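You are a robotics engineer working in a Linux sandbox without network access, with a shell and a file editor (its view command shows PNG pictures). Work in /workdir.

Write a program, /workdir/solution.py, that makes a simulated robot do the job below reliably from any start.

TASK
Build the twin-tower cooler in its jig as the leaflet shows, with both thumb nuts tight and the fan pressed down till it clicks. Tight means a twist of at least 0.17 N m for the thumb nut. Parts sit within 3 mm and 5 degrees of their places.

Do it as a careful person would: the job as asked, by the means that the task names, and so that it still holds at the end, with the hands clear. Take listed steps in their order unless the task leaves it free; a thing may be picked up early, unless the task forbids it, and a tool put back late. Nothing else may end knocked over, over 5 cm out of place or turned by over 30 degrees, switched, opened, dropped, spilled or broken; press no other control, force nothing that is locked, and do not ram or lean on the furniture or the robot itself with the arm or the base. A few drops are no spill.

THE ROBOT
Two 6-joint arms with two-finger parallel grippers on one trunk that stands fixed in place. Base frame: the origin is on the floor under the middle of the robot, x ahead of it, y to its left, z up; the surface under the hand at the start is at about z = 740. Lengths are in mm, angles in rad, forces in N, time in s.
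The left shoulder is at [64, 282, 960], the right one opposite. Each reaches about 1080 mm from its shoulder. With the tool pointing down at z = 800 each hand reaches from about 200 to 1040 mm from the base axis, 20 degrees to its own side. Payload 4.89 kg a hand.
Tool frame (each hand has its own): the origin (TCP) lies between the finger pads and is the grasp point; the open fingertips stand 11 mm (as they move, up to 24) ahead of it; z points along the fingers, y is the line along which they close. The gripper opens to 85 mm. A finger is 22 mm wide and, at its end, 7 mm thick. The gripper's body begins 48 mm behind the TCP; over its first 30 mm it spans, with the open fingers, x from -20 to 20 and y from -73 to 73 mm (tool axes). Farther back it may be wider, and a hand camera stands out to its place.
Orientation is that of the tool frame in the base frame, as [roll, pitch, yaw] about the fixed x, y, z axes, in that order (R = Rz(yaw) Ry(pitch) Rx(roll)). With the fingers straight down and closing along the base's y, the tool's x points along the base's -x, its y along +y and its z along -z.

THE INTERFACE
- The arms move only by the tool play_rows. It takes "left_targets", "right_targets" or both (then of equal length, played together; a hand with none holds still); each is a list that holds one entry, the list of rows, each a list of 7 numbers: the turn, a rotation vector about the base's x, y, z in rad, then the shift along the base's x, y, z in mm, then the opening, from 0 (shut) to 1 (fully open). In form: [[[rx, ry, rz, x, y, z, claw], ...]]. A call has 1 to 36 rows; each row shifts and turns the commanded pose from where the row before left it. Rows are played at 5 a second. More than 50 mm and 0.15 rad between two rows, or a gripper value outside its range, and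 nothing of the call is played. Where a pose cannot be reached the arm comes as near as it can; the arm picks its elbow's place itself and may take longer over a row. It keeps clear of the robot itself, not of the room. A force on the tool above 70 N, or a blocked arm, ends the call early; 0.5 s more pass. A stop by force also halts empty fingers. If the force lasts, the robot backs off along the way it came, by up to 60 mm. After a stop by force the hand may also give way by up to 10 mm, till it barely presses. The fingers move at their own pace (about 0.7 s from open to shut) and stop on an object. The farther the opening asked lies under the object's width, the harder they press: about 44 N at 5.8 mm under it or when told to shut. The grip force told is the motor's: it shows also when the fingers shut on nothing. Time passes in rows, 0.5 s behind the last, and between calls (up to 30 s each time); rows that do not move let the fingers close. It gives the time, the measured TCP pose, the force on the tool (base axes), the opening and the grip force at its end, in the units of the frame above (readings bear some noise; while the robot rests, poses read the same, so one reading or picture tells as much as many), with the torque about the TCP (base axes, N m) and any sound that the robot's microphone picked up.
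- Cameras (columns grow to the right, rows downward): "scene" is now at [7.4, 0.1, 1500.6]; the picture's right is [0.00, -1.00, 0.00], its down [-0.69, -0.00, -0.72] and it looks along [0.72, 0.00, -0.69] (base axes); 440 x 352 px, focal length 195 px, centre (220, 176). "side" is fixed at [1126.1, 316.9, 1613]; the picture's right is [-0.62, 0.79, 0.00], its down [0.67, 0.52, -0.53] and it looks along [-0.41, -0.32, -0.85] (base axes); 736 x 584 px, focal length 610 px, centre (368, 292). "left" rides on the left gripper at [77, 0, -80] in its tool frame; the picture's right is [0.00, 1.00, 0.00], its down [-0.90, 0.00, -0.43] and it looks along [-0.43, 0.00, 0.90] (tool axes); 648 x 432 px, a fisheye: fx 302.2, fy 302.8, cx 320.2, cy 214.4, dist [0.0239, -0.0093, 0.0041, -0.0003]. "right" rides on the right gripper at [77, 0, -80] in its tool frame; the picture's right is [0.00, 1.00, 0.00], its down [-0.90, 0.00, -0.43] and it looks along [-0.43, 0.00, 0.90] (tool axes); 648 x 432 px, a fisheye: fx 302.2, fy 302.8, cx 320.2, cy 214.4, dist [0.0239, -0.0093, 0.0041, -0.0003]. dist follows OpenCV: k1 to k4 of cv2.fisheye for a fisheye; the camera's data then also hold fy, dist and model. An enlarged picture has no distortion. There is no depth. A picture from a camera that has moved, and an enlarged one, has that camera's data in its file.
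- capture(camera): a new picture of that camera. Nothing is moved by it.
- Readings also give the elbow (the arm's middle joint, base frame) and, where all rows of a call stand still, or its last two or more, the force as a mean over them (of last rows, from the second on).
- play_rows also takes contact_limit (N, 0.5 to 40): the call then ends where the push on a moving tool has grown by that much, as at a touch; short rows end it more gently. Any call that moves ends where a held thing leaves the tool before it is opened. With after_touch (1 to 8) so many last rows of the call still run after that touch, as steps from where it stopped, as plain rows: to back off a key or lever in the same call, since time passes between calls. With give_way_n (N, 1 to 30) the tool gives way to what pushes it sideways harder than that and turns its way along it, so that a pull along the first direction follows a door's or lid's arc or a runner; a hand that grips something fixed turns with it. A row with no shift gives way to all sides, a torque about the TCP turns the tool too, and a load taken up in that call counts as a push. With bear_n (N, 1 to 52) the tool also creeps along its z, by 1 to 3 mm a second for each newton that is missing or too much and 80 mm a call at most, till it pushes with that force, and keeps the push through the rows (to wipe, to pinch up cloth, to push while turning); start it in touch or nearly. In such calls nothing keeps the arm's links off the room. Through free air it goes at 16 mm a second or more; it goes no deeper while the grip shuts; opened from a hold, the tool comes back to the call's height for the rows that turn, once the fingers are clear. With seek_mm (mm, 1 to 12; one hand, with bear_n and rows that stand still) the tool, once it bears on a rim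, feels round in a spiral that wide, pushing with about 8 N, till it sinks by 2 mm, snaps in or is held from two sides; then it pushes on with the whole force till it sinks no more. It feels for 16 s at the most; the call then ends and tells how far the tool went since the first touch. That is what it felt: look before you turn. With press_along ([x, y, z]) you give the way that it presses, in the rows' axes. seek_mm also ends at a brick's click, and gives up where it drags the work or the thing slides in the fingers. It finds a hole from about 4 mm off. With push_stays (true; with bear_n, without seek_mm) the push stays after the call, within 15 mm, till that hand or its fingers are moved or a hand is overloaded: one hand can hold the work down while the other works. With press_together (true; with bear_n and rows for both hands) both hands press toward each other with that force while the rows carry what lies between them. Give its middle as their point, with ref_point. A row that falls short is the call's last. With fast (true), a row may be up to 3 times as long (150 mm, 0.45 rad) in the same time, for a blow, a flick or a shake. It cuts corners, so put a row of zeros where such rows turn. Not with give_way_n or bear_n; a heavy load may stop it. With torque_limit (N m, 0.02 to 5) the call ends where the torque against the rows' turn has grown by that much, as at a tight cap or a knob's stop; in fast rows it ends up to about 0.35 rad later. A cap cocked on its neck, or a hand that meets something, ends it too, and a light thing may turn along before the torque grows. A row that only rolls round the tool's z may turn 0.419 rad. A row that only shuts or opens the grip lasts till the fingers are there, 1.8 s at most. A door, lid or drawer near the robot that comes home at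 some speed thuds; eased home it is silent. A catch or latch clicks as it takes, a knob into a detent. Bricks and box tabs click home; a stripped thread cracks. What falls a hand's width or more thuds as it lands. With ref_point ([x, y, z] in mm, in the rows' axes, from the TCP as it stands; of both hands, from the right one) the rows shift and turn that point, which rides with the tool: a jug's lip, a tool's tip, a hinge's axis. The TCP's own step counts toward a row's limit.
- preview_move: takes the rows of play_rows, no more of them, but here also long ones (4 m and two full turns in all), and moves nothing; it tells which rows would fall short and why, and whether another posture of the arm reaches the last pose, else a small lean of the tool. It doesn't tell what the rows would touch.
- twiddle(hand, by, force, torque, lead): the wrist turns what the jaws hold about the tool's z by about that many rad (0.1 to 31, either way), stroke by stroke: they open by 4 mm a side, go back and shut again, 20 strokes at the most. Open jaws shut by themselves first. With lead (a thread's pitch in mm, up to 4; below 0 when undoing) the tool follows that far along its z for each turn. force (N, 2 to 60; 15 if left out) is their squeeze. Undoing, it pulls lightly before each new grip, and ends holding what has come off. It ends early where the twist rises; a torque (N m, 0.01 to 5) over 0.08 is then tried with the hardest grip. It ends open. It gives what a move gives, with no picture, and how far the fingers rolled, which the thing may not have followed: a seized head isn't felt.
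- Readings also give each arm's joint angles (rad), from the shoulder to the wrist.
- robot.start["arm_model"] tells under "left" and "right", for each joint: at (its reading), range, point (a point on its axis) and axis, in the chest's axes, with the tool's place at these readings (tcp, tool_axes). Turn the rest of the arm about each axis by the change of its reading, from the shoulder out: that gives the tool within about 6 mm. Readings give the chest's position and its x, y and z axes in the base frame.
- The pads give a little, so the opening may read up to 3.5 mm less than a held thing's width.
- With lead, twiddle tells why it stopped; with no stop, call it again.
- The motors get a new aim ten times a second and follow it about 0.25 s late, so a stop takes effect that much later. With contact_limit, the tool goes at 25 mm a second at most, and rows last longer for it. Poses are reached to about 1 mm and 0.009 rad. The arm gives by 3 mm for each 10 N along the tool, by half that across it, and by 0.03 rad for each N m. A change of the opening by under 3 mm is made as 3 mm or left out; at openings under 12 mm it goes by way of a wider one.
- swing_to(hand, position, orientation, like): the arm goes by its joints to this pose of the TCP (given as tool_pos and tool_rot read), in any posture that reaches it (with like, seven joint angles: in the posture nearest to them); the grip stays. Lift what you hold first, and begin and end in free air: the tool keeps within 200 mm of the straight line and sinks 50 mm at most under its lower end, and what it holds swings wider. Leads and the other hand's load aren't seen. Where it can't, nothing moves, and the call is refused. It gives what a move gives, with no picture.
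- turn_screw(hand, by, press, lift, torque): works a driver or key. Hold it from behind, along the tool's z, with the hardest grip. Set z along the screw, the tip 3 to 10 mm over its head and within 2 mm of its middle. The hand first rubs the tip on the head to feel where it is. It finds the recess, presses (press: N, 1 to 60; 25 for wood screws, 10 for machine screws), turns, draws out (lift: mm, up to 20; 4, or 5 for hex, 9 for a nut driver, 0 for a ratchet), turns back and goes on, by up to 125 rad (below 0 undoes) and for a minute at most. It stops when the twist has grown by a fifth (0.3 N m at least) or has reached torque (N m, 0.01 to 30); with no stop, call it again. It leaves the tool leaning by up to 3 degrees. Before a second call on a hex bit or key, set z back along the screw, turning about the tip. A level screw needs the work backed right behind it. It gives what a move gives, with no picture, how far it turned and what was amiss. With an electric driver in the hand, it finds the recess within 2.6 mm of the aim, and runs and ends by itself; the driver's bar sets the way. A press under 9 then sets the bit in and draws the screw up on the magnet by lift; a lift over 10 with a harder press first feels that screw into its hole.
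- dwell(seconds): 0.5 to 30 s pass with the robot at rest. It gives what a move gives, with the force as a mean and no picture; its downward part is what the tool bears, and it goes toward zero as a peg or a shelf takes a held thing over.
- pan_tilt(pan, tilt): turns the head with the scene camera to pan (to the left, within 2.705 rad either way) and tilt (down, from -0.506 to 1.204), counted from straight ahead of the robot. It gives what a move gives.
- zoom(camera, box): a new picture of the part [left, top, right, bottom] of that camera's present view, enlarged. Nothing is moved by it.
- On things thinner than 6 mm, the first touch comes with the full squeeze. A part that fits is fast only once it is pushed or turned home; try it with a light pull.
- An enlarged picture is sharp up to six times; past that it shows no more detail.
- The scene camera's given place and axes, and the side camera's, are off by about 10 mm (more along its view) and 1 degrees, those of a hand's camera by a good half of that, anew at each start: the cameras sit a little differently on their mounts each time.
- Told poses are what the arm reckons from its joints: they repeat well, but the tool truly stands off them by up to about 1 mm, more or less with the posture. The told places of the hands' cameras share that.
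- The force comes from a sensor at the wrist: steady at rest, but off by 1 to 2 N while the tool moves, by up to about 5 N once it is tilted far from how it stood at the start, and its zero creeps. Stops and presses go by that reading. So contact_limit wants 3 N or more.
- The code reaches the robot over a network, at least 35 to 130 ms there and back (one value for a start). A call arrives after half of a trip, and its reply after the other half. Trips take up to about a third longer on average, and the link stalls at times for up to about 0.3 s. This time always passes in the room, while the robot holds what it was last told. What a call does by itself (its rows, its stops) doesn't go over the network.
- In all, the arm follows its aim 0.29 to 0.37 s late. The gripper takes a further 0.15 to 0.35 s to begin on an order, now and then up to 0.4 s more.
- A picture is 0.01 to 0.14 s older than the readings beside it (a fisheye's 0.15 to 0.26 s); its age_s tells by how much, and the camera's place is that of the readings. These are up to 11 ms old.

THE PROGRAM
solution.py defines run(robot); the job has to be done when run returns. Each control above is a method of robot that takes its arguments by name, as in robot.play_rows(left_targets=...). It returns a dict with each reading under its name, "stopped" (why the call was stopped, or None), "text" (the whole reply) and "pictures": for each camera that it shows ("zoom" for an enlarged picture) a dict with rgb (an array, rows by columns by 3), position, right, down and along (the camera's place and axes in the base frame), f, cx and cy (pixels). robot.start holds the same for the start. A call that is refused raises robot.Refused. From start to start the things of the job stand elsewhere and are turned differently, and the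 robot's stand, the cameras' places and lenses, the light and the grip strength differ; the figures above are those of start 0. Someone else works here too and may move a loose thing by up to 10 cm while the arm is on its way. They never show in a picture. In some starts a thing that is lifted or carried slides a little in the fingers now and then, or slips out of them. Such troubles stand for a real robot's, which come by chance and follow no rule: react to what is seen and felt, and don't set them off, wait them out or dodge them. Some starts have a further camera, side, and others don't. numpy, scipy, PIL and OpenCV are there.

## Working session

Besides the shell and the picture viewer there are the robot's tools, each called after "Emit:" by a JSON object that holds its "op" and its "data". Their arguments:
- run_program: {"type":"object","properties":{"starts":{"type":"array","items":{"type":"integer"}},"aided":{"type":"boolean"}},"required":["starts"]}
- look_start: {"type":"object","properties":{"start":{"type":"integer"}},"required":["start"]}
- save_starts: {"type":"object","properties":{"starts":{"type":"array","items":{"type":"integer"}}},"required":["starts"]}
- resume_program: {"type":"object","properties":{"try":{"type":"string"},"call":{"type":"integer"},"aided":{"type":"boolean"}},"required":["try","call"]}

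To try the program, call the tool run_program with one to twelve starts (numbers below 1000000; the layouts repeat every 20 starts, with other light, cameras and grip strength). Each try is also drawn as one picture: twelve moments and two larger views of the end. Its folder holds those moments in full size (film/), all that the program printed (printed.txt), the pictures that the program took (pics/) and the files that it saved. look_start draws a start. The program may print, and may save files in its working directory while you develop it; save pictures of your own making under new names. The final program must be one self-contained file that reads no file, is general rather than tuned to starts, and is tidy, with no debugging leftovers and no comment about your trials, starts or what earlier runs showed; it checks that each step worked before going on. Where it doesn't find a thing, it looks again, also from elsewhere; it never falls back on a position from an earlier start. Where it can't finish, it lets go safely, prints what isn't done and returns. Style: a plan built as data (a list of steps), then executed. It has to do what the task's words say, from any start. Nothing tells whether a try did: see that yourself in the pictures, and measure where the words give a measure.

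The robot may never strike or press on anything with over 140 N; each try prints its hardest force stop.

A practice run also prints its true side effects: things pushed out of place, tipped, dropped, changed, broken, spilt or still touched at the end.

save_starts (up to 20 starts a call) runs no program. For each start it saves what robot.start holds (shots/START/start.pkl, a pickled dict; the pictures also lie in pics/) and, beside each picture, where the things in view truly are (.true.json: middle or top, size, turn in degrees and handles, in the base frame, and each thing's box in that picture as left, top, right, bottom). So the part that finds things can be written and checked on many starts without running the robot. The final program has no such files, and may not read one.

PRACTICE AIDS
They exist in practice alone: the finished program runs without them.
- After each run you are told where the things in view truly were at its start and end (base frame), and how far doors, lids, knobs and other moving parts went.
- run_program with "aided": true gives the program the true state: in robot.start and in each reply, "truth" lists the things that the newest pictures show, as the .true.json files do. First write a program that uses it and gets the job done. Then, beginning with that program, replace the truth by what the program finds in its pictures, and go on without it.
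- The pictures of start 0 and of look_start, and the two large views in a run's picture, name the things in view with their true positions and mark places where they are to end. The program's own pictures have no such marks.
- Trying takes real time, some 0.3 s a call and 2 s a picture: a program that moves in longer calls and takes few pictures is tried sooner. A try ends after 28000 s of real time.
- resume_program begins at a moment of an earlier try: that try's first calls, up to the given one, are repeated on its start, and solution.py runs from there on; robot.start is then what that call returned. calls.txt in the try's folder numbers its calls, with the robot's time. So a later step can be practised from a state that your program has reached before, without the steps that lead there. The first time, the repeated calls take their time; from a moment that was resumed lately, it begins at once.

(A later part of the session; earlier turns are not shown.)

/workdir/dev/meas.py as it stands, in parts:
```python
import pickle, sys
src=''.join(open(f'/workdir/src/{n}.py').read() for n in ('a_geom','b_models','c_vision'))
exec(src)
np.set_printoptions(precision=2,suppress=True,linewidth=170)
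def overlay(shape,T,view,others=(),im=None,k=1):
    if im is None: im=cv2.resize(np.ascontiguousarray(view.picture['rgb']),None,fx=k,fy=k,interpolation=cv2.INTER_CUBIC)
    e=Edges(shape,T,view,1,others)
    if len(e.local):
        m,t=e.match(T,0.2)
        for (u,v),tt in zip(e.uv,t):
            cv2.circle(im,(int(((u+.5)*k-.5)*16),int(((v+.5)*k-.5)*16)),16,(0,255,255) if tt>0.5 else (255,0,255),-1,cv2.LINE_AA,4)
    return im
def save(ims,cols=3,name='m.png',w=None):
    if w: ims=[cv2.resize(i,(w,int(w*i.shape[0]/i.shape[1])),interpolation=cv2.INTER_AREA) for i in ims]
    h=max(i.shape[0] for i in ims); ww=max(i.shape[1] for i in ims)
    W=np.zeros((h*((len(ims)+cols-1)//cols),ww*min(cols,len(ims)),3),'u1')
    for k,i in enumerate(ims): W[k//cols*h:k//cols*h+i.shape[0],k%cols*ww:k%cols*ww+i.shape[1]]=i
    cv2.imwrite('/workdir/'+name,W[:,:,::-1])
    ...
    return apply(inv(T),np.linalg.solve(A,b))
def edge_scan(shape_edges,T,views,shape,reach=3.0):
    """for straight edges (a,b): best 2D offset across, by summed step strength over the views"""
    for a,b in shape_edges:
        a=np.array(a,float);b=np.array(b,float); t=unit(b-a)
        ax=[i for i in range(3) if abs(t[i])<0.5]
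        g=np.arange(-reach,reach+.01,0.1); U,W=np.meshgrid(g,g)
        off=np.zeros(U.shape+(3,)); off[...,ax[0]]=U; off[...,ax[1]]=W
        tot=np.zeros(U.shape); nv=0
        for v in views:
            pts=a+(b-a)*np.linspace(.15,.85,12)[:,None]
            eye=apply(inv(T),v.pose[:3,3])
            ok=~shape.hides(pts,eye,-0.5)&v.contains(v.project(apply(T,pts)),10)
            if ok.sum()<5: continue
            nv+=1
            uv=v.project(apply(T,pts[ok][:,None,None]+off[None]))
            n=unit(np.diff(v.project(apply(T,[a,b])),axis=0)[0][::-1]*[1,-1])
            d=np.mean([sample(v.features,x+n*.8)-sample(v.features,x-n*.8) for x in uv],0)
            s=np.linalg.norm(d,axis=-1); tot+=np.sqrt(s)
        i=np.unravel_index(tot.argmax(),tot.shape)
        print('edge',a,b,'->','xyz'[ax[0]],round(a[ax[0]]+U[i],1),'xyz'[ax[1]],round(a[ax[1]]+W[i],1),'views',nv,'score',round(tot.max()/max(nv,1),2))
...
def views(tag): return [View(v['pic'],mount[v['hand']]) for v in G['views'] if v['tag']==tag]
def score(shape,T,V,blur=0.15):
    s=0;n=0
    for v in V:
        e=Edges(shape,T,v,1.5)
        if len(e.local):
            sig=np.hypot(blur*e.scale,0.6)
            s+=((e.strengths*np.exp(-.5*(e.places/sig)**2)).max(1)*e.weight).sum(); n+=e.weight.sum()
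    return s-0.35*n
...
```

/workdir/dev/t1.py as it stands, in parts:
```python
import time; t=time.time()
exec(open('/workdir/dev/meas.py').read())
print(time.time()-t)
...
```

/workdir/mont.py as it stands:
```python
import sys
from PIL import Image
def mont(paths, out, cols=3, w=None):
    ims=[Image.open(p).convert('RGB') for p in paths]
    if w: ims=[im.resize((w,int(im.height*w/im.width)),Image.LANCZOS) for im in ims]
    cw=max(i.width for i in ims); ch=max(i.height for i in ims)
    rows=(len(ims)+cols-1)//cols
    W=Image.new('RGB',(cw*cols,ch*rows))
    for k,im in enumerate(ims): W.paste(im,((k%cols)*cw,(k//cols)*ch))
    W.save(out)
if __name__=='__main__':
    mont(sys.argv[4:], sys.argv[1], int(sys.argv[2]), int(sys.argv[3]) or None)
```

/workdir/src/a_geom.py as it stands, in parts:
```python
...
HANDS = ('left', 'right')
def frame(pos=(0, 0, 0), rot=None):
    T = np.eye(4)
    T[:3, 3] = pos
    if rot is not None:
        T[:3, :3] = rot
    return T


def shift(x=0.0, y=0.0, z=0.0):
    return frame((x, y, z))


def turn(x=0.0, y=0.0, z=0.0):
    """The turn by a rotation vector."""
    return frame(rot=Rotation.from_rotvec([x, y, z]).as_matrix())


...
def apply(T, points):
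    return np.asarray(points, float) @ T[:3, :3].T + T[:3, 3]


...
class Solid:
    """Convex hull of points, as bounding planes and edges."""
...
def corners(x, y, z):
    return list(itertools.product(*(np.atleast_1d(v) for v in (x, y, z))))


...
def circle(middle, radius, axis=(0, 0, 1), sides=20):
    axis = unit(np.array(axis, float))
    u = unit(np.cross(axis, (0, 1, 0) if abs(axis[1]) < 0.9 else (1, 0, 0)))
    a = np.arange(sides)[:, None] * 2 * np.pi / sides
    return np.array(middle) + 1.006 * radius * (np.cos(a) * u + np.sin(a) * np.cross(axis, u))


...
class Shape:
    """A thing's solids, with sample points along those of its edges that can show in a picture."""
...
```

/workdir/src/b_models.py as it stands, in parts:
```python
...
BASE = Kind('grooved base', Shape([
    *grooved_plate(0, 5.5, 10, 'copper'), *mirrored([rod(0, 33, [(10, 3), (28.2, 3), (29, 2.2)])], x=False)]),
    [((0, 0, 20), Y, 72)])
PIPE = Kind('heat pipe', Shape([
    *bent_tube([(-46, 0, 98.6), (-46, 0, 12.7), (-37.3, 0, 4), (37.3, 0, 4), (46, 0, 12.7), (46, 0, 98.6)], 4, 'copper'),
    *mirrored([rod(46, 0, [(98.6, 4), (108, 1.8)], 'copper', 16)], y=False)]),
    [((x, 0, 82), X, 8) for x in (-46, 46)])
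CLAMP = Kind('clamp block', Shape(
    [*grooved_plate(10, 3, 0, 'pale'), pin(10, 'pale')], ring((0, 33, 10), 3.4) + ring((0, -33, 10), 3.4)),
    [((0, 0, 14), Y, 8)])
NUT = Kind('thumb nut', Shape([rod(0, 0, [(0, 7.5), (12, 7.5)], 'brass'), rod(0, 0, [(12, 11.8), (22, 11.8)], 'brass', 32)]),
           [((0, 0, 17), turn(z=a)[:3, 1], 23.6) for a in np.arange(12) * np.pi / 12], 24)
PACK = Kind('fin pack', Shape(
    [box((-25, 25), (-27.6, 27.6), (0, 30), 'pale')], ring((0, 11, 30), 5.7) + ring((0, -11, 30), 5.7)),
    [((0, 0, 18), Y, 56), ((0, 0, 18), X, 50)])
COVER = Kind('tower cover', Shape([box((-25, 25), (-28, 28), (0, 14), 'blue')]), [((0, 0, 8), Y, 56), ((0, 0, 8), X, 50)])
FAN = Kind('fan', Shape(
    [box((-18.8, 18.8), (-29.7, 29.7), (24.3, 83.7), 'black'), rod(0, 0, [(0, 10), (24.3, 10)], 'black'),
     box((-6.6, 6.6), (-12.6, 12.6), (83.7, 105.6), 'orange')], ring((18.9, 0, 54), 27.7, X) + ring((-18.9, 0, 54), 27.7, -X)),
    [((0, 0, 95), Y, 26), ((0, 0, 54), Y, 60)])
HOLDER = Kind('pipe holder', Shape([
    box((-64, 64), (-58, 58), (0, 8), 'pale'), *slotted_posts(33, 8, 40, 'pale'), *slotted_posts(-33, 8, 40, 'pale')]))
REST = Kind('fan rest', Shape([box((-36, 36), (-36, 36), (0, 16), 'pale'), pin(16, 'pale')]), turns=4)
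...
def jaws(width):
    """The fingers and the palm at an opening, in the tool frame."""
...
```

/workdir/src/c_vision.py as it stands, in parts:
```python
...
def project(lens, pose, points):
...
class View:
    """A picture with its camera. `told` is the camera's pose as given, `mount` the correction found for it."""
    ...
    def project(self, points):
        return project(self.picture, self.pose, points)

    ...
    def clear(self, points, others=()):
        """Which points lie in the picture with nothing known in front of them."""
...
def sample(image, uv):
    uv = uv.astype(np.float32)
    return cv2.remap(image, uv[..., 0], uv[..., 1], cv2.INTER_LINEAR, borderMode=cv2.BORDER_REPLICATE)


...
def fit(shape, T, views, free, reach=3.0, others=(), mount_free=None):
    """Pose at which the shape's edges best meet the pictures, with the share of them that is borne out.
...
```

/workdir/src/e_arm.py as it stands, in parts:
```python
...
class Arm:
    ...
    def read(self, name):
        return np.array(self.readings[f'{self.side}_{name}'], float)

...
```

Emit:
{"op": "run_program", "data": {"starts": [100,101,102,103,104,105,106,107,108,109], "aided": true}}

```text
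start 100: the program ran to its end; ended at 28 s after 19 calls; force stops 0; side effects: none; picture: runs/014_start100/film.png
truly, at the start (base frame, mm): grooved base middle [645.0, -44.0, 754.0], turned -91.0 degrees; clamp block middle [654.0, 48.0, 750.0], turned 82.0 degrees; u-shaped heat pipe middle [858.0, 272.0, 801.0], turned -90.0 degrees; u-shaped heat pipe middle [924.0, 272.0, 801.0], turned -90.0 degrees; fin pack middle [652.0, -182.0, 755.0], turned -87.0 degrees; fin pack middle [965.0, -12.0, 755.0], turned -100.0 degrees; fin pack middle [866.0, -122.0, 755.0], turned 8.0 degrees; fin pack middle [987.0, -231.0, 755.0], turned -96.0 degrees; tower cover middle [857.0, -346.0, 747.0], turned 26.0 degrees; tower cover middle [776.0, -223.0, 747.0], turned 98.0 degrees; thumb nut middle [642.0, -363.0, 751.0], turned 132.0 degrees; thumb nut middle [640.0, -260.0, 751.0], turned 11.0 degrees; tower fan middle [754.0, 160.0, 775.0], turned -24.0 degrees; fan rest middle [716.0, 168.0, 753.0], turned -59.0 degrees; pipe holder middle [902.0, 272.0, 760.0], turned -90.0 degrees
truly, at the end (base frame, mm): grooved base middle [645.0, -44.0, 754.0], turned -91.0 degrees; clamp block middle [654.0, 48.0, 750.0], turned 82.0 degrees; u-shaped heat pipe middle [858.0, 272.0, 801.0], turned -90.0 degrees; u-shaped heat pipe middle [924.0, 272.0, 801.0], turned -90.0 degrees; fin pack middle [652.0, -182.0, 755.0], turned -87.0 degrees; fin pack middle [965.0, -12.0, 755.0], turned -100.0 degrees; fin pack middle [866.0, -122.0, 755.0], turned 8.0 degrees; fin pack middle [987.0, -231.0, 755.0], turned -96.0 degrees; tower cover middle [857.0, -346.0, 747.0], turned 26.0 degrees; tower cover middle [776.0, -223.0, 747.0], turned 98.0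 degrees; thumb nut middle [642.0, -363.0, 751.0], turned 132.0 degrees; thumb nut middle [640.0, -260.0, 751.0], turned 11.0 degrees; tower fan middle [754.0, 160.0, 775.0], turned -24.0 degrees

start 101: the program ran to its end; ended at 29 s after 19 calls; force stops 0; side effects: none; picture: runs/014_start101/film.png
truly, at the start (base frame, mm): grooved base middle [486.0, 369.0, 754.0], turned 1.0 degrees; clamp block middle [532.0, 116.0, 750.0], turned -83.0 degrees; u-shaped heat pipe middle [650.0, 421.0, 801.0], turned -98.0 degrees; u-shaped heat pipe middle [716.0, 412.0, 801.0], turned -98.0 degrees; fin pack middle [854.0, -143.0, 755.0], turned -143.0 degrees; fin pack middle [515.0, 2.0, 755.0], turned -108.0 degrees; fin pack middle [733.0, -87.0, 755.0], turned 113.0 degrees; fin pack middle [740.0, -174.0, 755.0], turned -88.0 degrees; tower cover middle [650.0, -225.0, 747.0], turned -129.0 degrees; tower cover middle [527.0, -142.0, 747.0], turned -32.0 degrees; thumb nut middle [610.0, -57.0, 751.0], turned 179.0 degrees; thumb nut middle [498.0, 221.0, 751.0], turned 42.0 degrees; tower fan middle [762.0, 118.0, 766.0], turned -16.0 degrees; fan rest middle [560.0, 365.0, 753.0], turned -90.0 degrees; pipe holder middle [694.0, 415.0, 760.0], turned -98.0 degrees
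truly, at the end (base frame, mm): grooved base middle [486.0, 369.0, 754.0], turned 1.0 degrees; clamp block middle [532.0, 116.0, 750.0], turned -83.0 degrees; u-shaped heat pipe middle [650.0, 421.0, 801.0], turned -98.0 degrees; u-shaped heat pipe middle [716.0, 412.0, 801.0], turned -98.0 degrees; fin pack middle [854.0, -143.0, 755.0], turned -143.0 degrees; fin pack middle [515.0, 2.0, 755.0], turned -108.0 degrees; fin pack middle [733.0, -87.0, 755.0], turned 113.0 degrees; fin pack middle [740.0, -174.0, 755.0], turned -88.0 degrees; tower cover middle [650.0, -225.0, 747.0], turned -129.0 degrees; tower cover middle [527.0, -142.0, 747.0], turned -32.0 degrees; thumb nut middle [610.0, -57.0, 751.0], turned 179.0 degrees; thumb nut middle [498.0, 221.0, 751.0], turned 42.0 degrees; tower fan middle [762.0, 118.0, 766.0], turned -16.0 degrees; fan rest middle [560.0, 365.0, 753.0], turned -90.0 degrees; pipe holder middle [694.0, 415.0, 760.0], turned -98.0 degrees

start 102: the program ran to its end; ended at 28 s after 19 calls; force stops 0; side effects: none; picture: runs/014_start102/film.png
truly, at the start (base frame, mm): grooved base middle [534.0, 60.0, 754.0], turned 79.0 degrees; clamp block middle [530.0, 204.0, 750.0], turned 115.0 degrees; u-shaped heat pipe middle [675.0, 387.0, 801.0], turned -87.0 degrees; u-shaped heat pipe middle [741.0, 391.0, 801.0], turned -87.0 degrees; fin pack middle [751.0, -113.0, 755.0], turned -42.0 degrees; fin pack middle [696.0, 7.0, 755.0], turned -59.0 degrees; fin pack middle [654.0, -280.0, 755.0], turned 173.0 degrees; fin pack middle [576.0, -195.0, 755.0], turned -21.0 degrees; tower cover middle [583.0, -33.0, 747.0], turned 54.0 degrees; tower cover middle [495.0, -163.0, 747.0], turned -178.0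 degrees; thumb nut middle [505.0, -2.0, 751.0], turned 14.0 degrees; thumb nut middle [770.0, 270.0, 751.0], turned 168.0 degrees; tower fan middle [574.0, 362.0, 775.0], turned 12.0 degrees; pipe holder middle [719.0, 389.0, 760.0], turned -87.0 degrees; fan rest middle [540.0, 359.0, 753.0], turned -54.0 degrees; cooler leaflet middle [930.0, 164.0, 873.0], turned -84.0 degrees
truly, at the end (base frame, mm): grooved base middle [534.0, 60.0, 754.0], turned 79.0 degrees; clamp block middle [530.0, 204.0, 750.0], turned 115.0 degrees; u-shaped heat pipe middle [675.0, 387.0, 801.0], turned -87.0 degrees; u-shaped heat pipe middle [741.0, 391.0, 801.0], turned -87.0 degrees; fin pack middle [751.0, -113.0, 755.0], turned -42.0 degrees; fin pack middle [696.0, 7.0, 755.0], turned -59.0 degrees; fin pack middle [654.0, -280.0, 755.0], turned 173.0 degrees; fin pack middle [576.0, -195.0, 755.0], turned -21.0 degrees; tower cover middle [583.0, -33.0, 747.0], turned 54.0 degrees; tower cover middle [495.0, -163.0, 747.0], turned -178.0 degrees; thumb nut middle [505.0, -2.0, 751.0], turned 14.0 degrees; thumb nut middle [770.0, 270.0, 751.0], turned 168.0 degrees; tower fan middle [574.0, 362.0, 775.0], turned 12.0 degrees; fan rest middle [540.0, 359.0, 753.0], turned -54.0 degrees; pipe holder middle [719.0, 389.0, 760.0], turned -87.0 degrees

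start 103: the program ran to its end; ended at 28 s after 19 calls; force stops 0; side effects: none; picture: runs/014_start103/film.png
truly, at the start (base frame, mm): grooved base middle [645.0, 172.0, 754.0], turned -62.0 degrees; clamp block middle [647.0, 32.0, 750.0], turned -133.0 degrees; u-shaped heat pipe middle [765.0, 325.0, 801.0], turned -54.0 degrees; u-shaped heat pipe middle [818.0, 364.0, 801.0], turned -54.0 degrees; fin pack middle [756.0, -48.0, 755.0], turned -3.0 degrees; fin pack middle [783.0, -282.0, 755.0], turned 37.0 degrees; fin pack middle [872.0, -15.0, 755.0], turned 38.0 degrees; fin pack middle [865.0, -160.0, 755.0], turned -7.0 degrees; tower cover middle [621.0, -96.0, 747.0], turned 99.0 degrees; tower cover middle [706.0, -304.0, 747.0], turned -1.0 degrees; thumb nut middle [588.0, 295.0, 751.0], turned -156.0 degrees; thumb nut middle [679.0, 106.0, 751.0], turned -177.0 degrees; tower fan middle [914.0, 72.0, 759.0], turned 52.0 degrees; fan rest middle [660.0, 315.0, 753.0], turned -90.0 degrees; pipe holder middle [801.0, 351.0, 760.0], turned -54.0 degrees
truly, at the end (base frame, mm): grooved base middle [645.0, 172.0, 754.0], turned -62.0 degrees; clamp block middle [647.0, 32.0, 750.0], turned -133.0 degrees; u-shaped heat pipe middle [765.0, 325.0, 801.0], turned -54.0 degrees; u-shaped heat pipe middle [818.0, 364.0, 801.0], turned -54.0 degrees; fin pack middle [756.0, -48.0, 755.0], turned -3.0 degrees; fin pack middle [783.0, -282.0, 755.0], turned 37.0 degrees; fin pack middle [872.0, -15.0, 755.0], turned 38.0 degrees; fin pack middle [865.0, -160.0, 755.0], turned -7.0 degrees; tower cover middle [621.0, -96.0, 747.0], turned 99.0 degrees; tower cover middle [706.0, -304.0, 747.0], turned -1.0 degrees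; thumb nut middle [588.0, 295.0, 751.0], turned -156.0 degrees; thumb nut middle [679.0, 106.0, 751.0], turned -177.0 degrees; tower fan middle [914.0, 72.0, 759.0], turned 52.0 degrees; fan rest middle [660.0, 315.0, 753.0], turned -90.0 degrees

start 104: the program ran to its end; ended at 27 s after 19 calls; force stops 0; side effects: none; picture: runs/014_start104/film.png
truly, at the start (base frame, mm): grooved base middle [661.0, -59.0, 754.0], turned 37.0 degrees; clamp block middle [684.0, 52.0, 750.0], turned -86.0 degrees; u-shaped heat pipe middle [805.0, 230.0, 801.0], turned -85.0 degrees; u-shaped heat pipe middle [871.0, 236.0, 801.0], turned -85.0 degrees; fin pack middle [932.0, -115.0, 755.0], turned 180.0 degrees; fin pack middle [994.0, -253.0, 755.0], turned 148.0 degrees; fin pack middle [804.0, -165.0, 755.0], turned 135.0 degrees; fin pack middle [643.0, -183.0, 755.0], turned -178.0 degrees; tower cover middle [765.0, -437.0, 747.0], turned -151.0 degrees; tower cover middle [769.0, -320.0, 747.0], turned 89.0 degrees; thumb nut middle [976.0, -26.0, 751.0], turned -151.0 degrees; thumb nut middle [923.0, -43.0, 751.0], turned 107.0 degrees; tower fan middle [650.0, 175.0, 769.0], turned -100.0 degrees; fan rest middle [676.0, 230.0, 753.0], turned -100.0 degrees; pipe holder middle [849.0, 234.0, 760.0], turned -85.0 degrees
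truly, at the end (base frame, mm): grooved base middle [661.0, -59.0, 754.0], turned 37.0 degrees; clamp block middle [684.0, 52.0, 750.0], turned -86.0 degrees; u-shaped heat pipe middle [805.0, 230.0, 801.0], turned -85.0 degrees; u-shaped heat pipe middle [871.0, 236.0, 801.0], turned -85.0 degrees; fin pack middle [932.0, -115.0, 755.0], turned 180.0 degrees; fin pack middle [994.0, -253.0, 755.0], turned 148.0 degrees; fin pack middle [804.0, -165.0, 755.0], turned 135.0 degrees; fin pack middle [643.0, -183.0, 755.0], turned -178.0 degrees; tower cover middle [765.0, -437.0, 747.0], turned -151.0 degrees; tower cover middle [769.0, -320.0, 747.0], turned 89.0 degrees; thumb nut middle [976.0, -26.0, 751.0], turned -151.0 degrees; thumb nut middle [923.0, -43.0, 751.0], turned 107.0 degrees; tower fan middle [650.0, 175.0, 769.0], turned -100.0 degrees

start 105: the program ran to its end; ended at 27 s after 19 calls; force stops 0; side effects: none; picture: runs/014_start105/film.png
truly, at the start (base frame, mm): grooved base middle [656.0, 138.0, 754.0], turned -18.0 degrees; clamp block middle [585.0, 115.0, 750.0], turned 179.0 degrees; u-shaped heat pipe middle [773.0, 355.0, 801.0], turned -97.0 degrees; u-shaped heat pipe middle [839.0, 347.0, 801.0], turned -97.0 degrees; fin pack middle [750.0, -10.0, 755.0], turned -71.0 degrees; fin pack middle [939.0, -131.0, 755.0], turned 83.0 degrees; fin pack middle [741.0, -101.0, 755.0], turned -154.0 degrees; fin pack middle [851.0, -140.0, 755.0], turned 51.0 degrees; tower cover middle [697.0, -187.0, 747.0], turned 5.0 degrees; tower cover middle [613.0, -32.0, 747.0], turned -31.0 degrees; thumb nut middle [854.0, 39.0, 751.0], turned 20.0 degrees; thumb nut middle [873.0, 242.0, 751.0], turned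 43.0 degrees; tower fan middle [618.0, 417.0, 759.0], turned 33.0 degrees; fan rest middle [644.0, 350.0, 753.0], turned -65.0 degrees; pipe holder middle [817.0, 349.0, 760.0], turned -97.0 degrees
truly, at the end (base frame, mm): grooved base middle [656.0, 138.0, 754.0], turned -18.0 degrees; clamp block middle [585.0, 115.0, 750.0], turned 179.0 degrees; u-shaped heat pipe middle [773.0, 355.0, 801.0], turned -97.0 degrees; u-shaped heat pipe middle [839.0, 347.0, 801.0], turned -97.0 degrees; fin pack middle [750.0, -10.0, 755.0], turned -71.0 degrees; fin pack middle [939.0, -131.0, 755.0], turned 83.0 degrees; fin pack middle [741.0, -101.0, 755.0], turned -154.0 degrees; fin pack middle [851.0, -140.0, 755.0], turned 51.0 degrees; tower cover middle [697.0, -187.0, 747.0], turned 5.0 degrees; tower cover middle [613.0, -32.0, 747.0], turned -31.0 degrees; thumb nut middle [854.0, 39.0, 751.0], turned 20.0 degrees; thumb nut middle [873.0, 242.0, 751.0], turned 43.0 degrees; tower fan middle [618.0, 417.0, 759.0], turned 33.0 degrees; fan rest middle [644.0, 350.0, 753.0], turned -65.0 degrees

start 106: the program ran to its end; ended at 28 s after 19 calls; force stops 0; side effects: none; picture: runs/014_start106/film.png
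truly, at the start (base frame, mm): grooved base middle [637.0, 84.0, 754.0], turned -81.0 degrees; clamp block middle [570.0, -99.0, 750.0], turned 127.0 degrees; u-shaped heat pipe middle [791.0, 259.0, 801.0], turned -87.0 degrees; u-shaped heat pipe middle [857.0, 262.0, 801.0], turned -87.0 degrees; fin pack middle [794.0, -169.0, 755.0], turned 127.0 degrees; fin pack middle [665.0, -289.0, 755.0], turned -123.0 degrees; fin pack middle [685.0, -139.0, 755.0], turned 27.0 degrees; fin pack middle [862.0, -343.0, 755.0], turned 145.0 degrees; tower cover middle [624.0, -6.0, 747.0], turned -122.0 degrees; tower cover middle [576.0, -202.0, 747.0], turned -59.0 degrees; thumb nut middle [869.0, -91.0, 751.0], turned -149.0 degrees; thumb nut middle [587.0, -381.0, 751.0], turned -100.0 degrees; tower fan middle [708.0, 159.0, 768.0], turned -92.0 degrees; fan rest middle [673.0, 218.0, 753.0], turned -92.0 degrees; pipe holder middle [836.0, 261.0, 760.0], turned -87.0 degrees
truly, at the end (base frame, mm): grooved base middle [637.0, 84.0, 754.0], turned -81.0 degrees; clamp block middle [570.0, -99.0, 750.0], turned 127.0 degrees; u-shaped heat pipe middle [791.0, 259.0, 801.0], turned -87.0 degrees; u-shaped heat pipe middle [857.0, 262.0, 801.0], turned -87.0 degrees; fin pack middle [794.0, -169.0, 755.0], turned 127.0 degrees; fin pack middle [665.0, -289.0, 755.0], turned -123.0 degrees; fin pack middle [685.0, -139.0, 755.0], turned 27.0 degrees; fin pack middle [862.0, -343.0, 755.0], turned 145.0 degrees; tower cover middle [624.0, -6.0, 747.0], turned -122.0 degrees; tower cover middle [576.0, -202.0, 747.0], turned -59.0 degrees; thumb nut middle [869.0, -91.0, 751.0], turned -149.0 degrees; thumb nut middle [587.0, -381.0, 751.0], turned -100.0 degrees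; tower fan middle [708.0, 159.0, 768.0], turned -92.0 degrees

start 107: the program ran to its end; ended at 28 s after 19 calls; force stops 0; side effects: none; picture: runs/014_start107/film.png
truly, at the start (base frame, mm): grooved base middle [504.0, 232.0, 754.0], turned 152.0 degrees; clamp block middle [414.0, 207.0, 750.0], turned 27.0 degrees; u-shaped heat pipe middle [656.0, 361.0, 801.0], turned -116.0 degrees; u-shaped heat pipe middle [716.0, 332.0, 801.0], turned -116.0 degrees; fin pack middle [456.0, -11.0, 755.0], turned -131.0 degrees; fin pack middle [657.0, -90.0, 755.0], turned 62.0 degrees; fin pack middle [544.0, -155.0, 755.0], turned 47.0 degrees; fin pack middle [646.0, -216.0, 755.0], turned -40.0 degrees; tower cover middle [740.0, -68.0, 747.0], turned -175.0 degrees; tower cover middle [442.0, 85.0, 747.0], turned -91.0 degrees; thumb nut middle [734.0, 76.0, 751.0], turned -144.0 degrees; thumb nut middle [746.0, -144.0, 751.0], turned 121.0 degrees; tower fan middle [446.0, 367.0, 760.0], turned -178.0 degrees; fan rest middle [537.0, 371.0, 753.0], turned -103.0 degrees; pipe holder middle [696.0, 342.0, 760.0], turned -116.0 degrees
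truly, at the end (base frame, mm): grooved base middle [504.0, 232.0, 754.0], turned 152.0 degrees; clamp block middle [414.0, 207.0, 750.0], turned 27.0 degrees; u-shaped heat pipe middle [656.0, 361.0, 801.0], turned -116.0 degrees; u-shaped heat pipe middle [716.0, 332.0, 801.0], turned -116.0 degrees; fin pack middle [456.0, -11.0, 755.0], turned -131.0 degrees; fin pack middle [657.0, -90.0, 755.0], turned 62.0 degrees; fin pack middle [544.0, -155.0, 755.0], turned 47.0 degrees; fin pack middle [646.0, -216.0, 755.0], turned -40.0 degrees; tower cover middle [740.0, -68.0, 747.0], turned -175.0 degrees; tower cover middle [442.0, 85.0, 747.0], turned -91.0 degrees; thumb nut middle [734.0, 76.0, 751.0], turned -144.0 degrees; thumb nut middle [746.0, -144.0, 751.0], turned 121.0 degrees; tower fan middle [446.0, 367.0, 760.0], turned -178.0 degrees; fan rest middle [537.0, 371.0, 753.0], turned -103.0 degrees; pipe holder middle [696.0, 342.0, 760.0], turned -116.0 degrees

start 108: the program ran to its end; ended at 29 s after 19 calls; force stops 0; side effects: none; picture: runs/014_start108/film.png
truly, at the start (base frame, mm): grooved base middle [848.0, 41.0, 754.0], turned -162.0 degrees; clamp block middle [583.0, -5.0, 750.0], turned 25.0 degrees; u-shaped heat pipe middle [767.0, 233.0, 801.0], turned -82.0 degrees; u-shaped heat pipe middle [833.0, 242.0, 801.0], turned -82.0 degrees; fin pack middle [828.0, -162.0, 755.0], turned 143.0 degrees; fin pack middle [807.0, -276.0, 755.0], turned 158.0 degrees; fin pack middle [852.0, -49.0, 755.0], turned -94.0 degrees; fin pack middle [855.0, -365.0, 755.0], turned 177.0 degrees; tower cover middle [642.0, -351.0, 747.0], turned 134.0 degrees; tower cover middle [762.0, -429.0, 747.0], turned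 -132.0 degrees; thumb nut middle [505.0, 49.0, 751.0], turned -114.0 degrees; thumb nut middle [732.0, -235.0, 751.0], turned 137.0 degrees; tower fan middle [521.0, 154.0, 768.0], turned -109.0 degrees; fan rest middle [577.0, 209.0, 753.0], turned -109.0 degrees; pipe holder middle [811.0, 239.0, 760.0], turned -82.0 degrees
truly, at the end (base frame, mm): grooved base middle [848.0, 41.0, 754.0], turned -162.0 degrees; clamp block middle [583.0, -5.0, 750.0], turned 25.0 degrees; u-shaped heat pipe middle [767.0, 233.0, 801.0], turned -82.0 degrees; u-shaped heat pipe middle [833.0, 242.0, 801.0], turned -82.0 degrees; fin pack middle [828.0, -162.0, 755.0], turned 143.0 degrees; fin pack middle [807.0, -276.0, 755.0], turned 158.0 degrees; fin pack middle [852.0, -49.0, 755.0], turned -94.0 degrees; fin pack middle [855.0, -365.0, 755.0], turned 177.0 degrees; tower cover middle [642.0, -351.0, 747.0], turned 134.0 degrees; tower cover middle [762.0, -429.0, 747.0], turned -132.0 degrees; thumb nut middle [505.0, 49.0, 751.0], turned -114.0 degrees; thumb nut middle [732.0, -235.0, 751.0], turned 137.0 degrees; tower fan middle [521.0, 154.0, 768.0], turned -109.0 degrees

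start 109: the program ran to its end; ended at 29 s after 19 calls; force stops 0; side effects: none; picture: runs/014_start109/film.png
truly, at the start (base frame, mm): grooved base middle [571.0, 126.0, 754.0], turned 91.0 degrees; clamp block middle [634.0, -58.0, 750.0], turned -180.0 degrees; u-shaped heat pipe middle [740.0, 275.0, 801.0], turned -116.0 degrees; u-shaped heat pipe middle [799.0, 246.0, 801.0], turned -116.0 degrees; fin pack middle [619.0, -179.0, 755.0], turned -148.0 degrees; fin pack middle [568.0, -272.0, 755.0], turned -168.0 degrees; fin pack middle [833.0, -115.0, 755.0], turned -51.0 degrees; fin pack middle [714.0, -211.0, 755.0], turned 104.0 degrees; tower cover middle [800.0, -303.0, 747.0], turned -146.0 degrees; tower cover middle [656.0, -316.0, 747.0], turned -162.0 degrees; thumb nut middle [758.0, -142.0, 751.0], turned -119.0 degrees; thumb nut middle [560.0, -59.0, 751.0], turned 83.0 degrees; tower fan middle [784.0, 99.0, 765.0], turned 90.0 degrees; fan rest middle [610.0, 215.0, 753.0], turned -90.0 degrees; pipe holder middle [780.0, 256.0, 760.0], turned -116.0 degrees
truly, at the end (base frame, mm): grooved base middle [571.0, 126.0, 754.0], turned 91.0 degrees; clamp block middle [634.0, -58.0, 750.0], turned -180.0 degrees; u-shaped heat pipe middle [740.0, 275.0, 801.0], turned -116.0 degrees; u-shaped heat pipe middle [799.0, 246.0, 801.0], turned -116.0 degrees; fin pack middle [619.0, -179.0, 755.0], turned -148.0 degrees; fin pack middle [568.0, -272.0, 755.0], turned -168.0 degrees; fin pack middle [833.0, -115.0, 755.0], turned -51.0 degrees; fin pack middle [714.0, -211.0, 755.0], turned 104.0 degrees; tower cover middle [800.0, -303.0, 747.0], turned -146.0 degrees; tower cover middle [656.0, -316.0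, 747.0], turned -162.0 degrees; thumb nut middle [758.0, -142.0, 751.0], turned -119.0 degrees; thumb nut middle [560.0, -59.0, 751.0], turned 83.0 degrees; tower fan middle [784.0, 99.0, 765.0], turned 90.0 degrees
```

```bash
cd /workdir; ls runs; python3 mont.py m.png 4 480 runs/*_start100/pics/*zoom.png runs/*_start103/pics/*zoom.png
```

```text
002_start0
003_start6
004_start0
005_start0
006_start19
007_start19
009_start19
010_start19
011_start19
012_start19
013_start19
014_start100
014_start101
014_start102
014_start103
014_start104
014_start105
014_start106
014_start107
014_start108
014_start109
```

View /workdir/m.png

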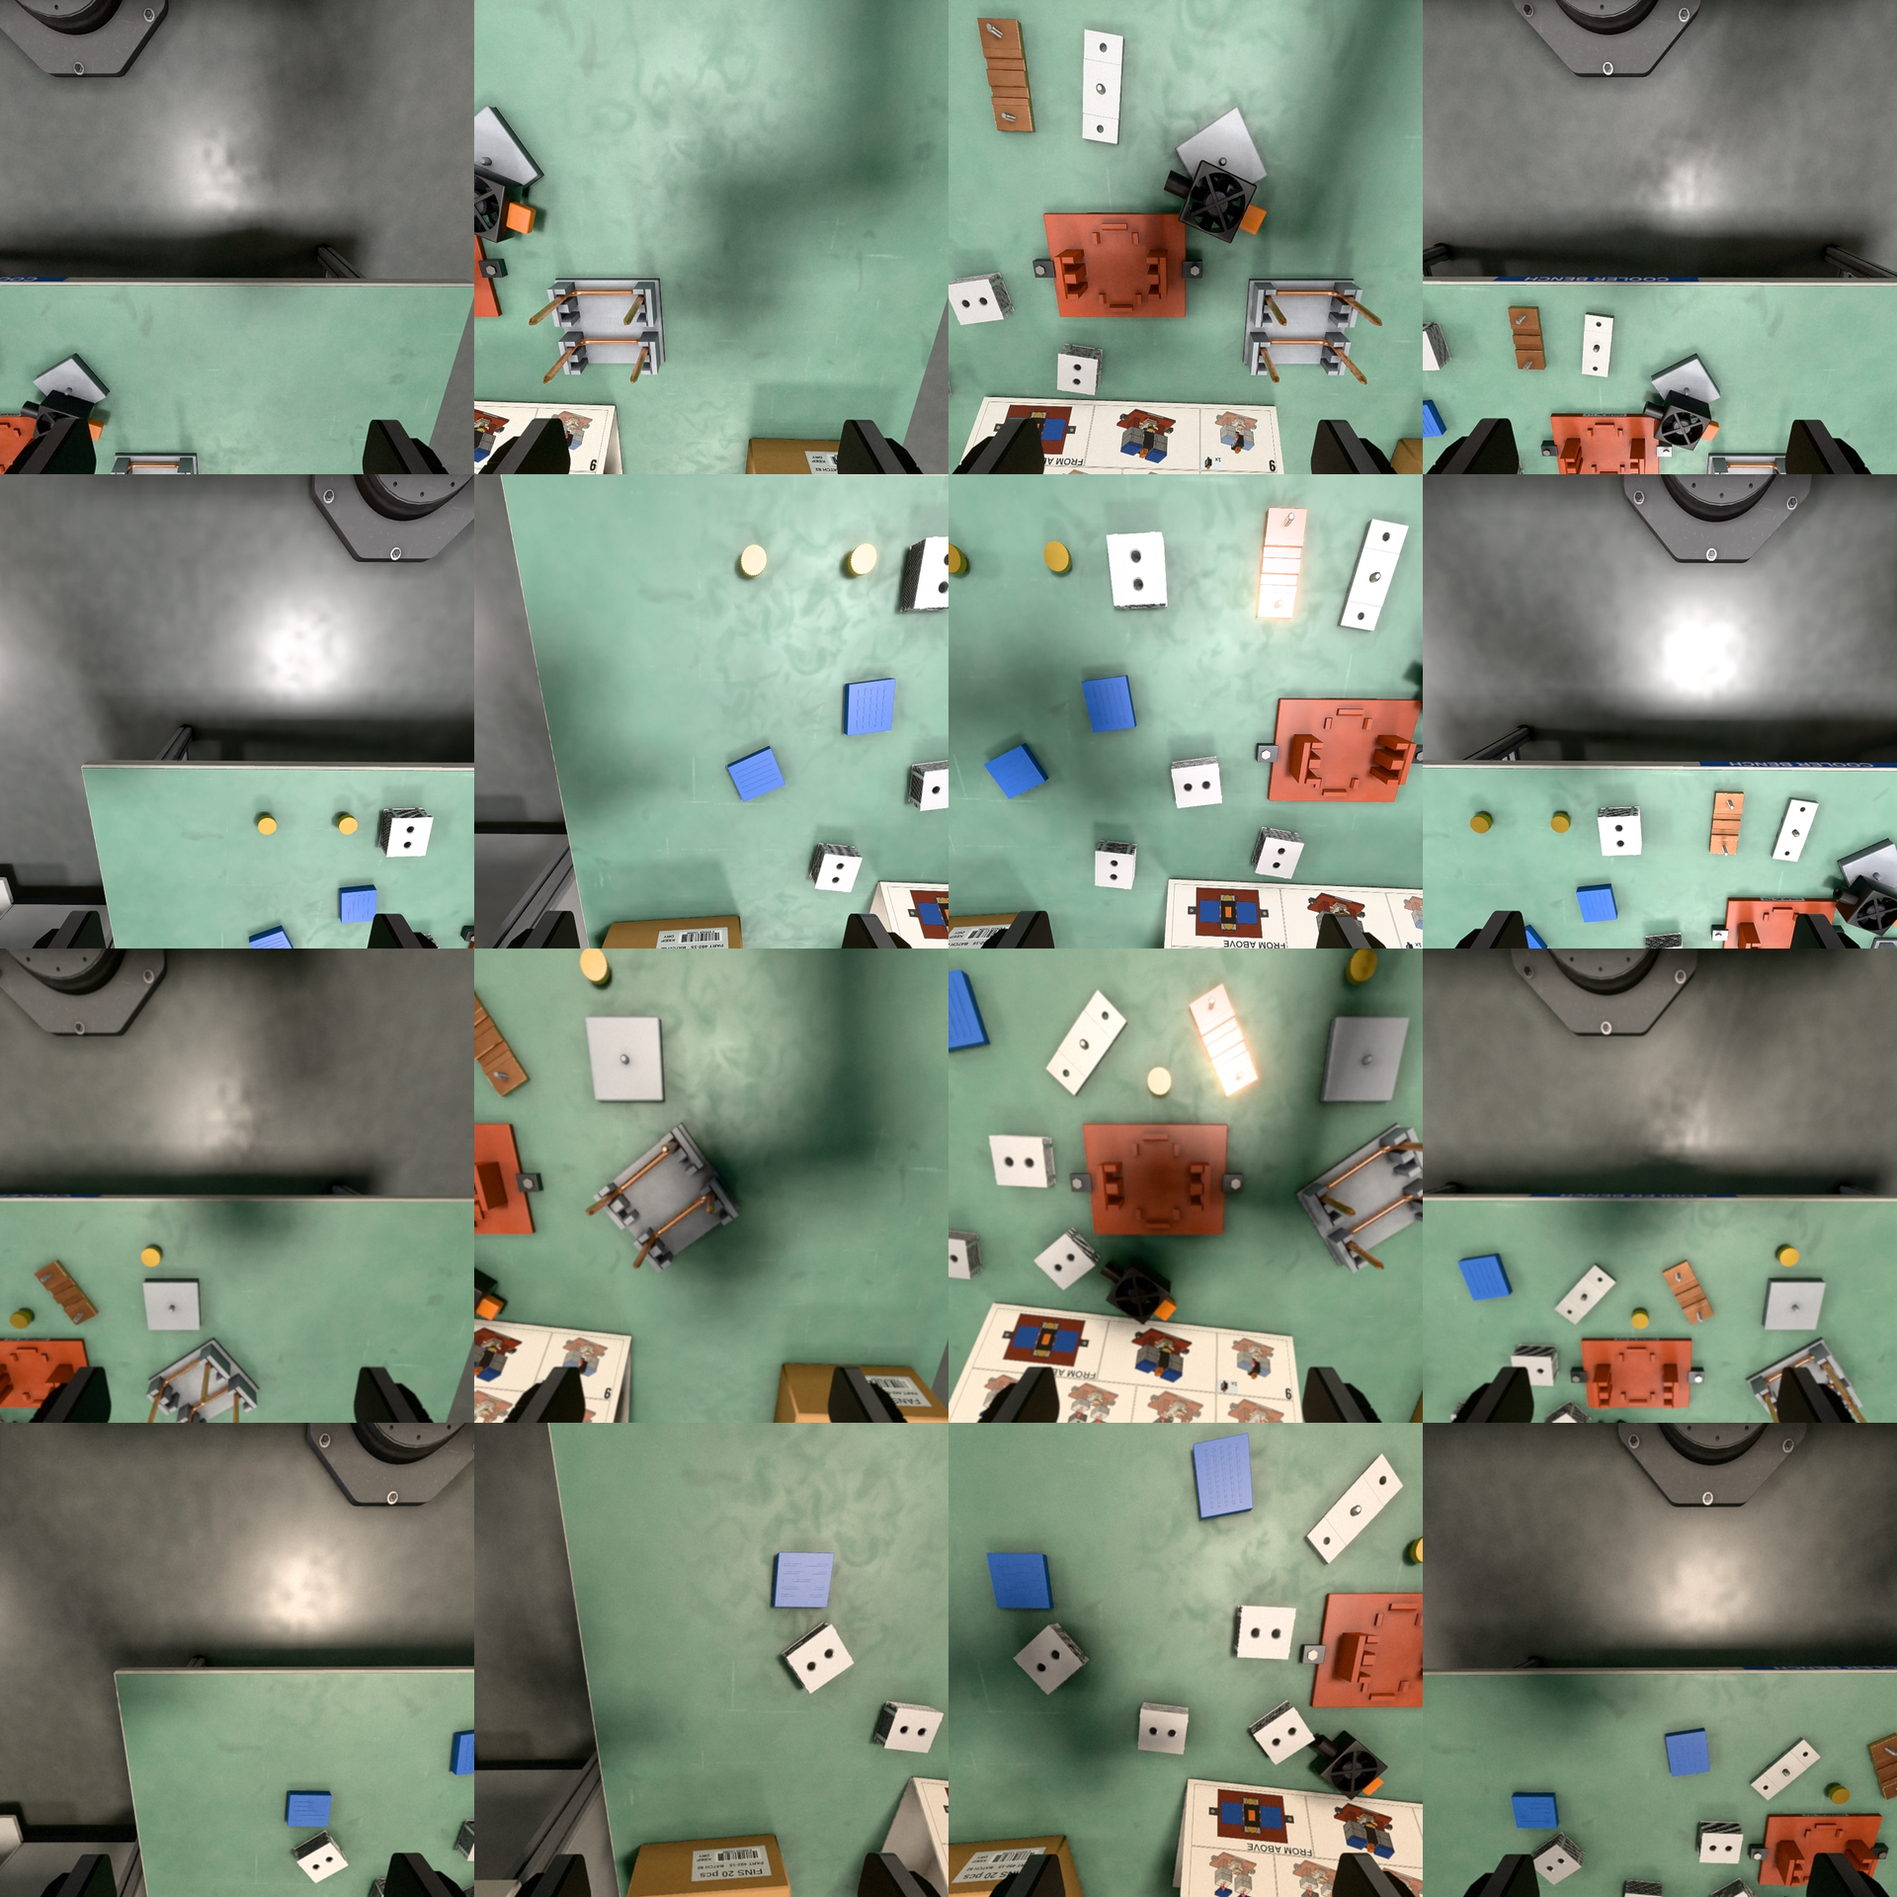

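```bash
cd /workdir; python3 - <<'EOF'
s=open('src/a_geom.py').read()
s=s.replace("    return frame(rot=Rotation.from_rotvec([x, y, z]).as_matrix())","    return frame(rot=cv2.Rodrigues(np.array([x, y, z], float))[0])")
open('src/a_geom.py','w').write(s)
EOF
cat > dev/sv.py <<'EOF'
import glob, json, os, pickle, sys, time
exec(''.join(open(f'/workdir/src/{n}.py').read() for n in ('a_geom','b_models','c_vision')))
if os.path.exists('/workdir/src/d_search.py'): exec(open('/workdir/src/d_search.py').read())
np.set_printoptions(precision=2,suppress=True,linewidth=170)
_m=open('/workdir/dev/meas.py').read(); exec(_m[_m.index('def overlay'):_m.index('def edge_scan')])
NAMES={'grooved base':BASE,'clamp block':CLAMP,'u-shaped heat pipe':PIPE,'fin pack':PACK,'tower cover':COVER,'thumb nut':NUT,'tower fan':FAN,'fan rest':REST,'pipe holder':HOLDER}
def truth(s):
    th={}
    for f in glob.glob(f'/workdir/shots/{s%20}/pics/*.true.json'):
        for x in json.load(open(f))['things']: th[(x['name'],tuple(x['centre']))]=x
    return list(th.values())
def survey(s):
    m={h:np.eye(4) for h in HANDS}
    D=pickle.load(open(sorted(glob.glob(f'/workdir/runs/*_start{s}/survey.pkl'))[-1],'rb'))
    V=[View(d['pic'],m[d['side']],[(jaws(85),d['pose'])]) for d in D]
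    return V
EOF
cat > dev/col2.py <<'EOF'
exec(open('/workdir/dev/sv.py').read())
S={}
for s in range(100,110):
    V=survey(s)
    for v in V:
        f=v.features; u=f[...,1]/1.2; w=f[...,2]/0.8
        g=(u<-0.1)&(w<0.08)&(f[...,0]>4.7)
        ref=np.median(f[g],axis=0) if g.sum()>3000 else None
        if ref is None: continue
        S.setdefault('ref',[]).append(ref[None])
        for t in truth(s):
            K=NAMES.get(t['name'])
            if K in (None,PIPE,FAN): continue
            T=shift(*t['centre'][:2],740)@turn(z=np.radians(t['yaw']))
            if not v.clear(apply(T,K.shape.points)).all(): continue
            T,q=fit(K.shape,T,[v],[8,8,3,0,0,.03],reach=10)
            if q<0.55: continue
            h={BASE:10,CLAMP:10,PACK:30,COVER:14,NUT:22,REST:16,HOLDER:8}[K]; hx,hy={BASE:(15,40),CLAMP:(15,40),PACK:(21,24),COVER:(21,24),NUT:(7,7),REST:(32,32),HOLDER:(35,50)}[K]
            P=np.c_[np.random.uniform(-hx,hx,60),np.random.uniform(-hy,hy,60),np.full(60,h)]
            S.setdefault(K.name,[]).append(sample(f,v.project(apply(T,P))[None])[0]-ref)
            P=np.c_[circle((0,0,0),K.shape.radius+12,sides=30)]
            S.setdefault('around',[]).append(sample(f,v.project(apply(T,P))[None])[0]-ref)
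        S.setdefault('all',[]).append((f[::12,::12].reshape(-1,3)-ref))
pickle.dump(S,open('/workdir/dev/col2.pkl','wb'))
print(np.percentile(np.vstack(S['ref']),[0,10,50,90,100],axis=0))
W=np.full((900,1800,3),255,'u1')
cols={'all':(200,200,200),'around':(0,170,0),'grooved base':(255,100,0),'clamp block':(255,0,255),'fin pack':(150,0,150),'tower cover':(0,0,255),'thumb nut':(200,200,0),'fan rest':(0,0,0),'pipe holder':(0,200,200)}
for k,c in cols.items():
    A=np.vstack(S[k]); print(k,len(S[k]))
    for L,u,v in A[np.random.permutation(len(A))[:(30000 if k=='all' else 2500)]]:
        cv2.circle(W,(int(300+u*400),int(350-v*400)),1,c,-1); cv2.circle(W,(int(1200+u*400),int(300-L*300)),1,c,-1)
for t in np.arange(-.6,1.5,.2):
    cv2.putText(W,f'{t:.1f}',(int(290+t*400),890),0,.4,(0,0,0)); cv2.putText(W,f'{t:.1f}',(int(1190+t*400),890),0,.4,(0,0,0))
for t in np.arange(-1.6,.9,.2):
    cv2.putText(W,f'{t:.1f}',(5,int(354-t*400)),0,.4,(0,0,0)); cv2.putText(W,f'{t:.1f}',(905,int(304-t*300)),0,.4,(0,0,0))
cv2.imwrite('/workdir/m.png',W[:,:,::-1])
EOF
time python3 dev/col2.py
```

```text
[[ 4.94 -0.31 -0.15]
 [ 5.   -0.29 -0.13]
 [ 5.11 -0.24 -0.1 ]
 [ 5.29 -0.21 -0.08]
 [ 5.38 -0.18 -0.06]]
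all 80
around 279
grooved base 25
clamp block 25
fin pack 86
tower cover 48
thumb nut 52
fan rest 25
pipe holder 18
real	0m6.887s
user	0m6.506s
sys	0m0.238s
```

View /workdir/m.png

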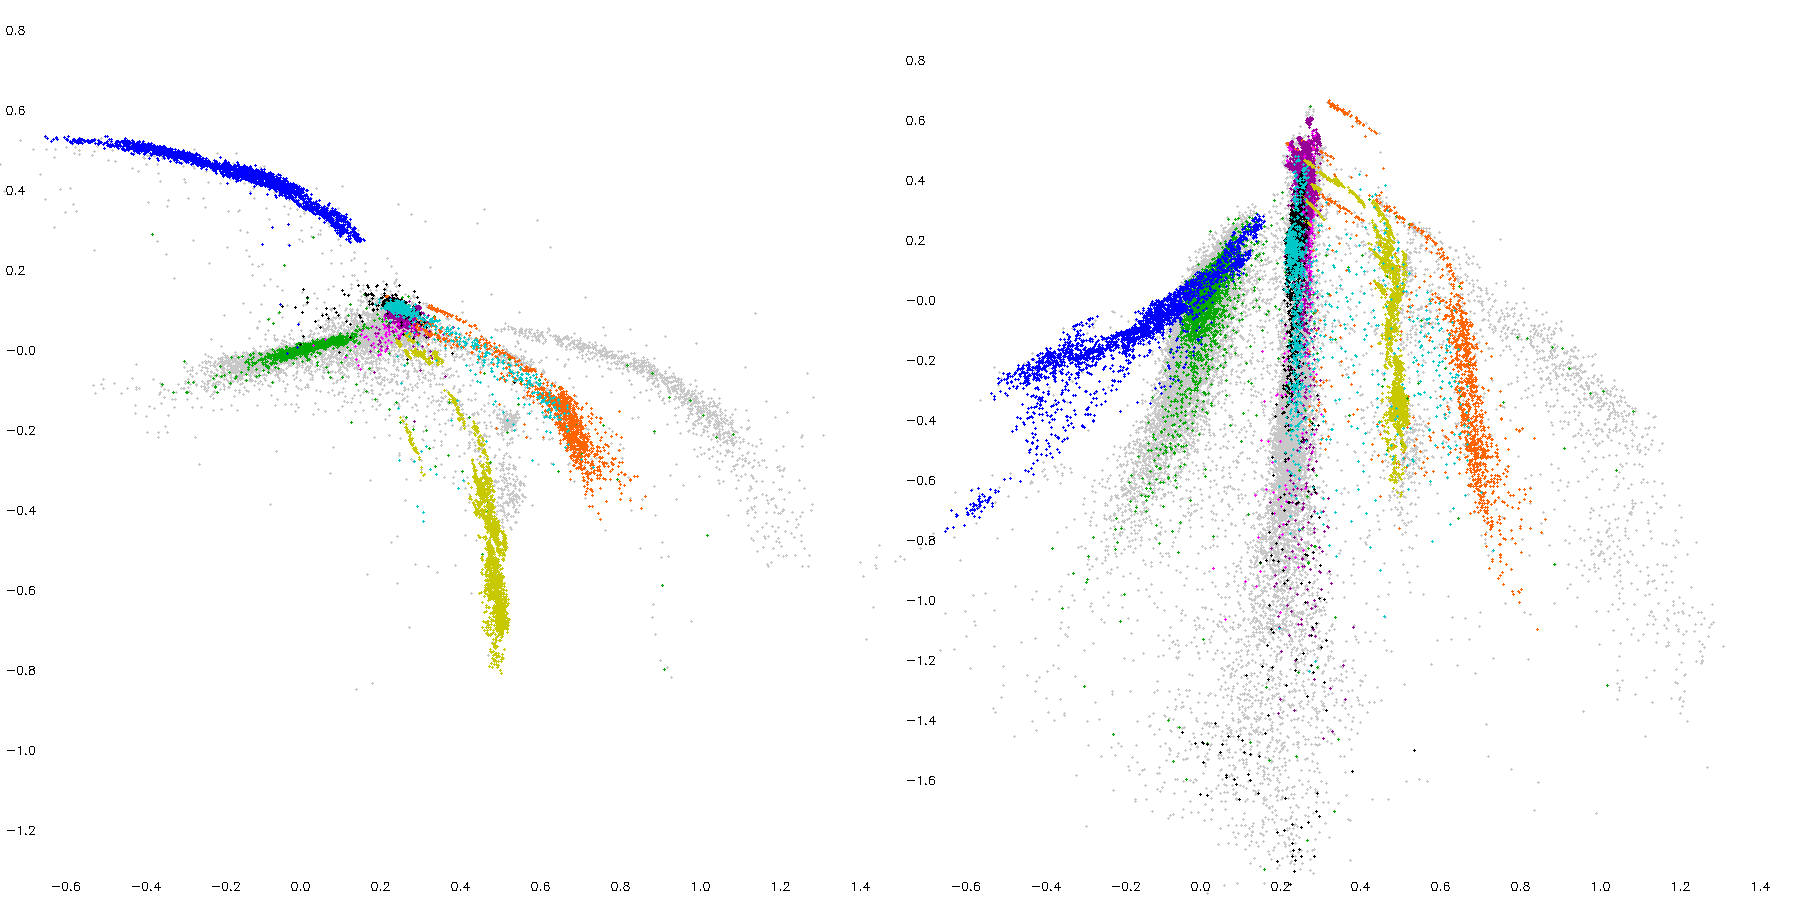

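```bash
cd /workdir; cat > dev/lf.py <<'EOF'
exec(open('/workdir/dev/sv.py').read())
_m=open('/workdir/dev/meas.py').read(); exec(_m[_m.index('def score'):])
def leaf(w,f,run,h,t):
    return Shape([Solid(corners((-w,w),(f,f+t),0)+corners((-w,w),(f+run,f+run+t),h))],spacing=6)
V=survey(102)
d=pickle.load(open('shots/2/start.pkl','rb'))['pictures']
V2=[View(d[k],np.eye(4)) for k in ('side','left','right')]
T=shift(930,164,740)@turn(z=np.radians(-84))
par=dict(w=210,f=-96.5,run=134,h=265,t=2)
ims=[overlay(leaf(**par),T,v) for v in (V[1],V[2],V[6],*V2)]
save(ims,w=600)
EOF
python3 dev/lf.py
```

```text
(no output)
```

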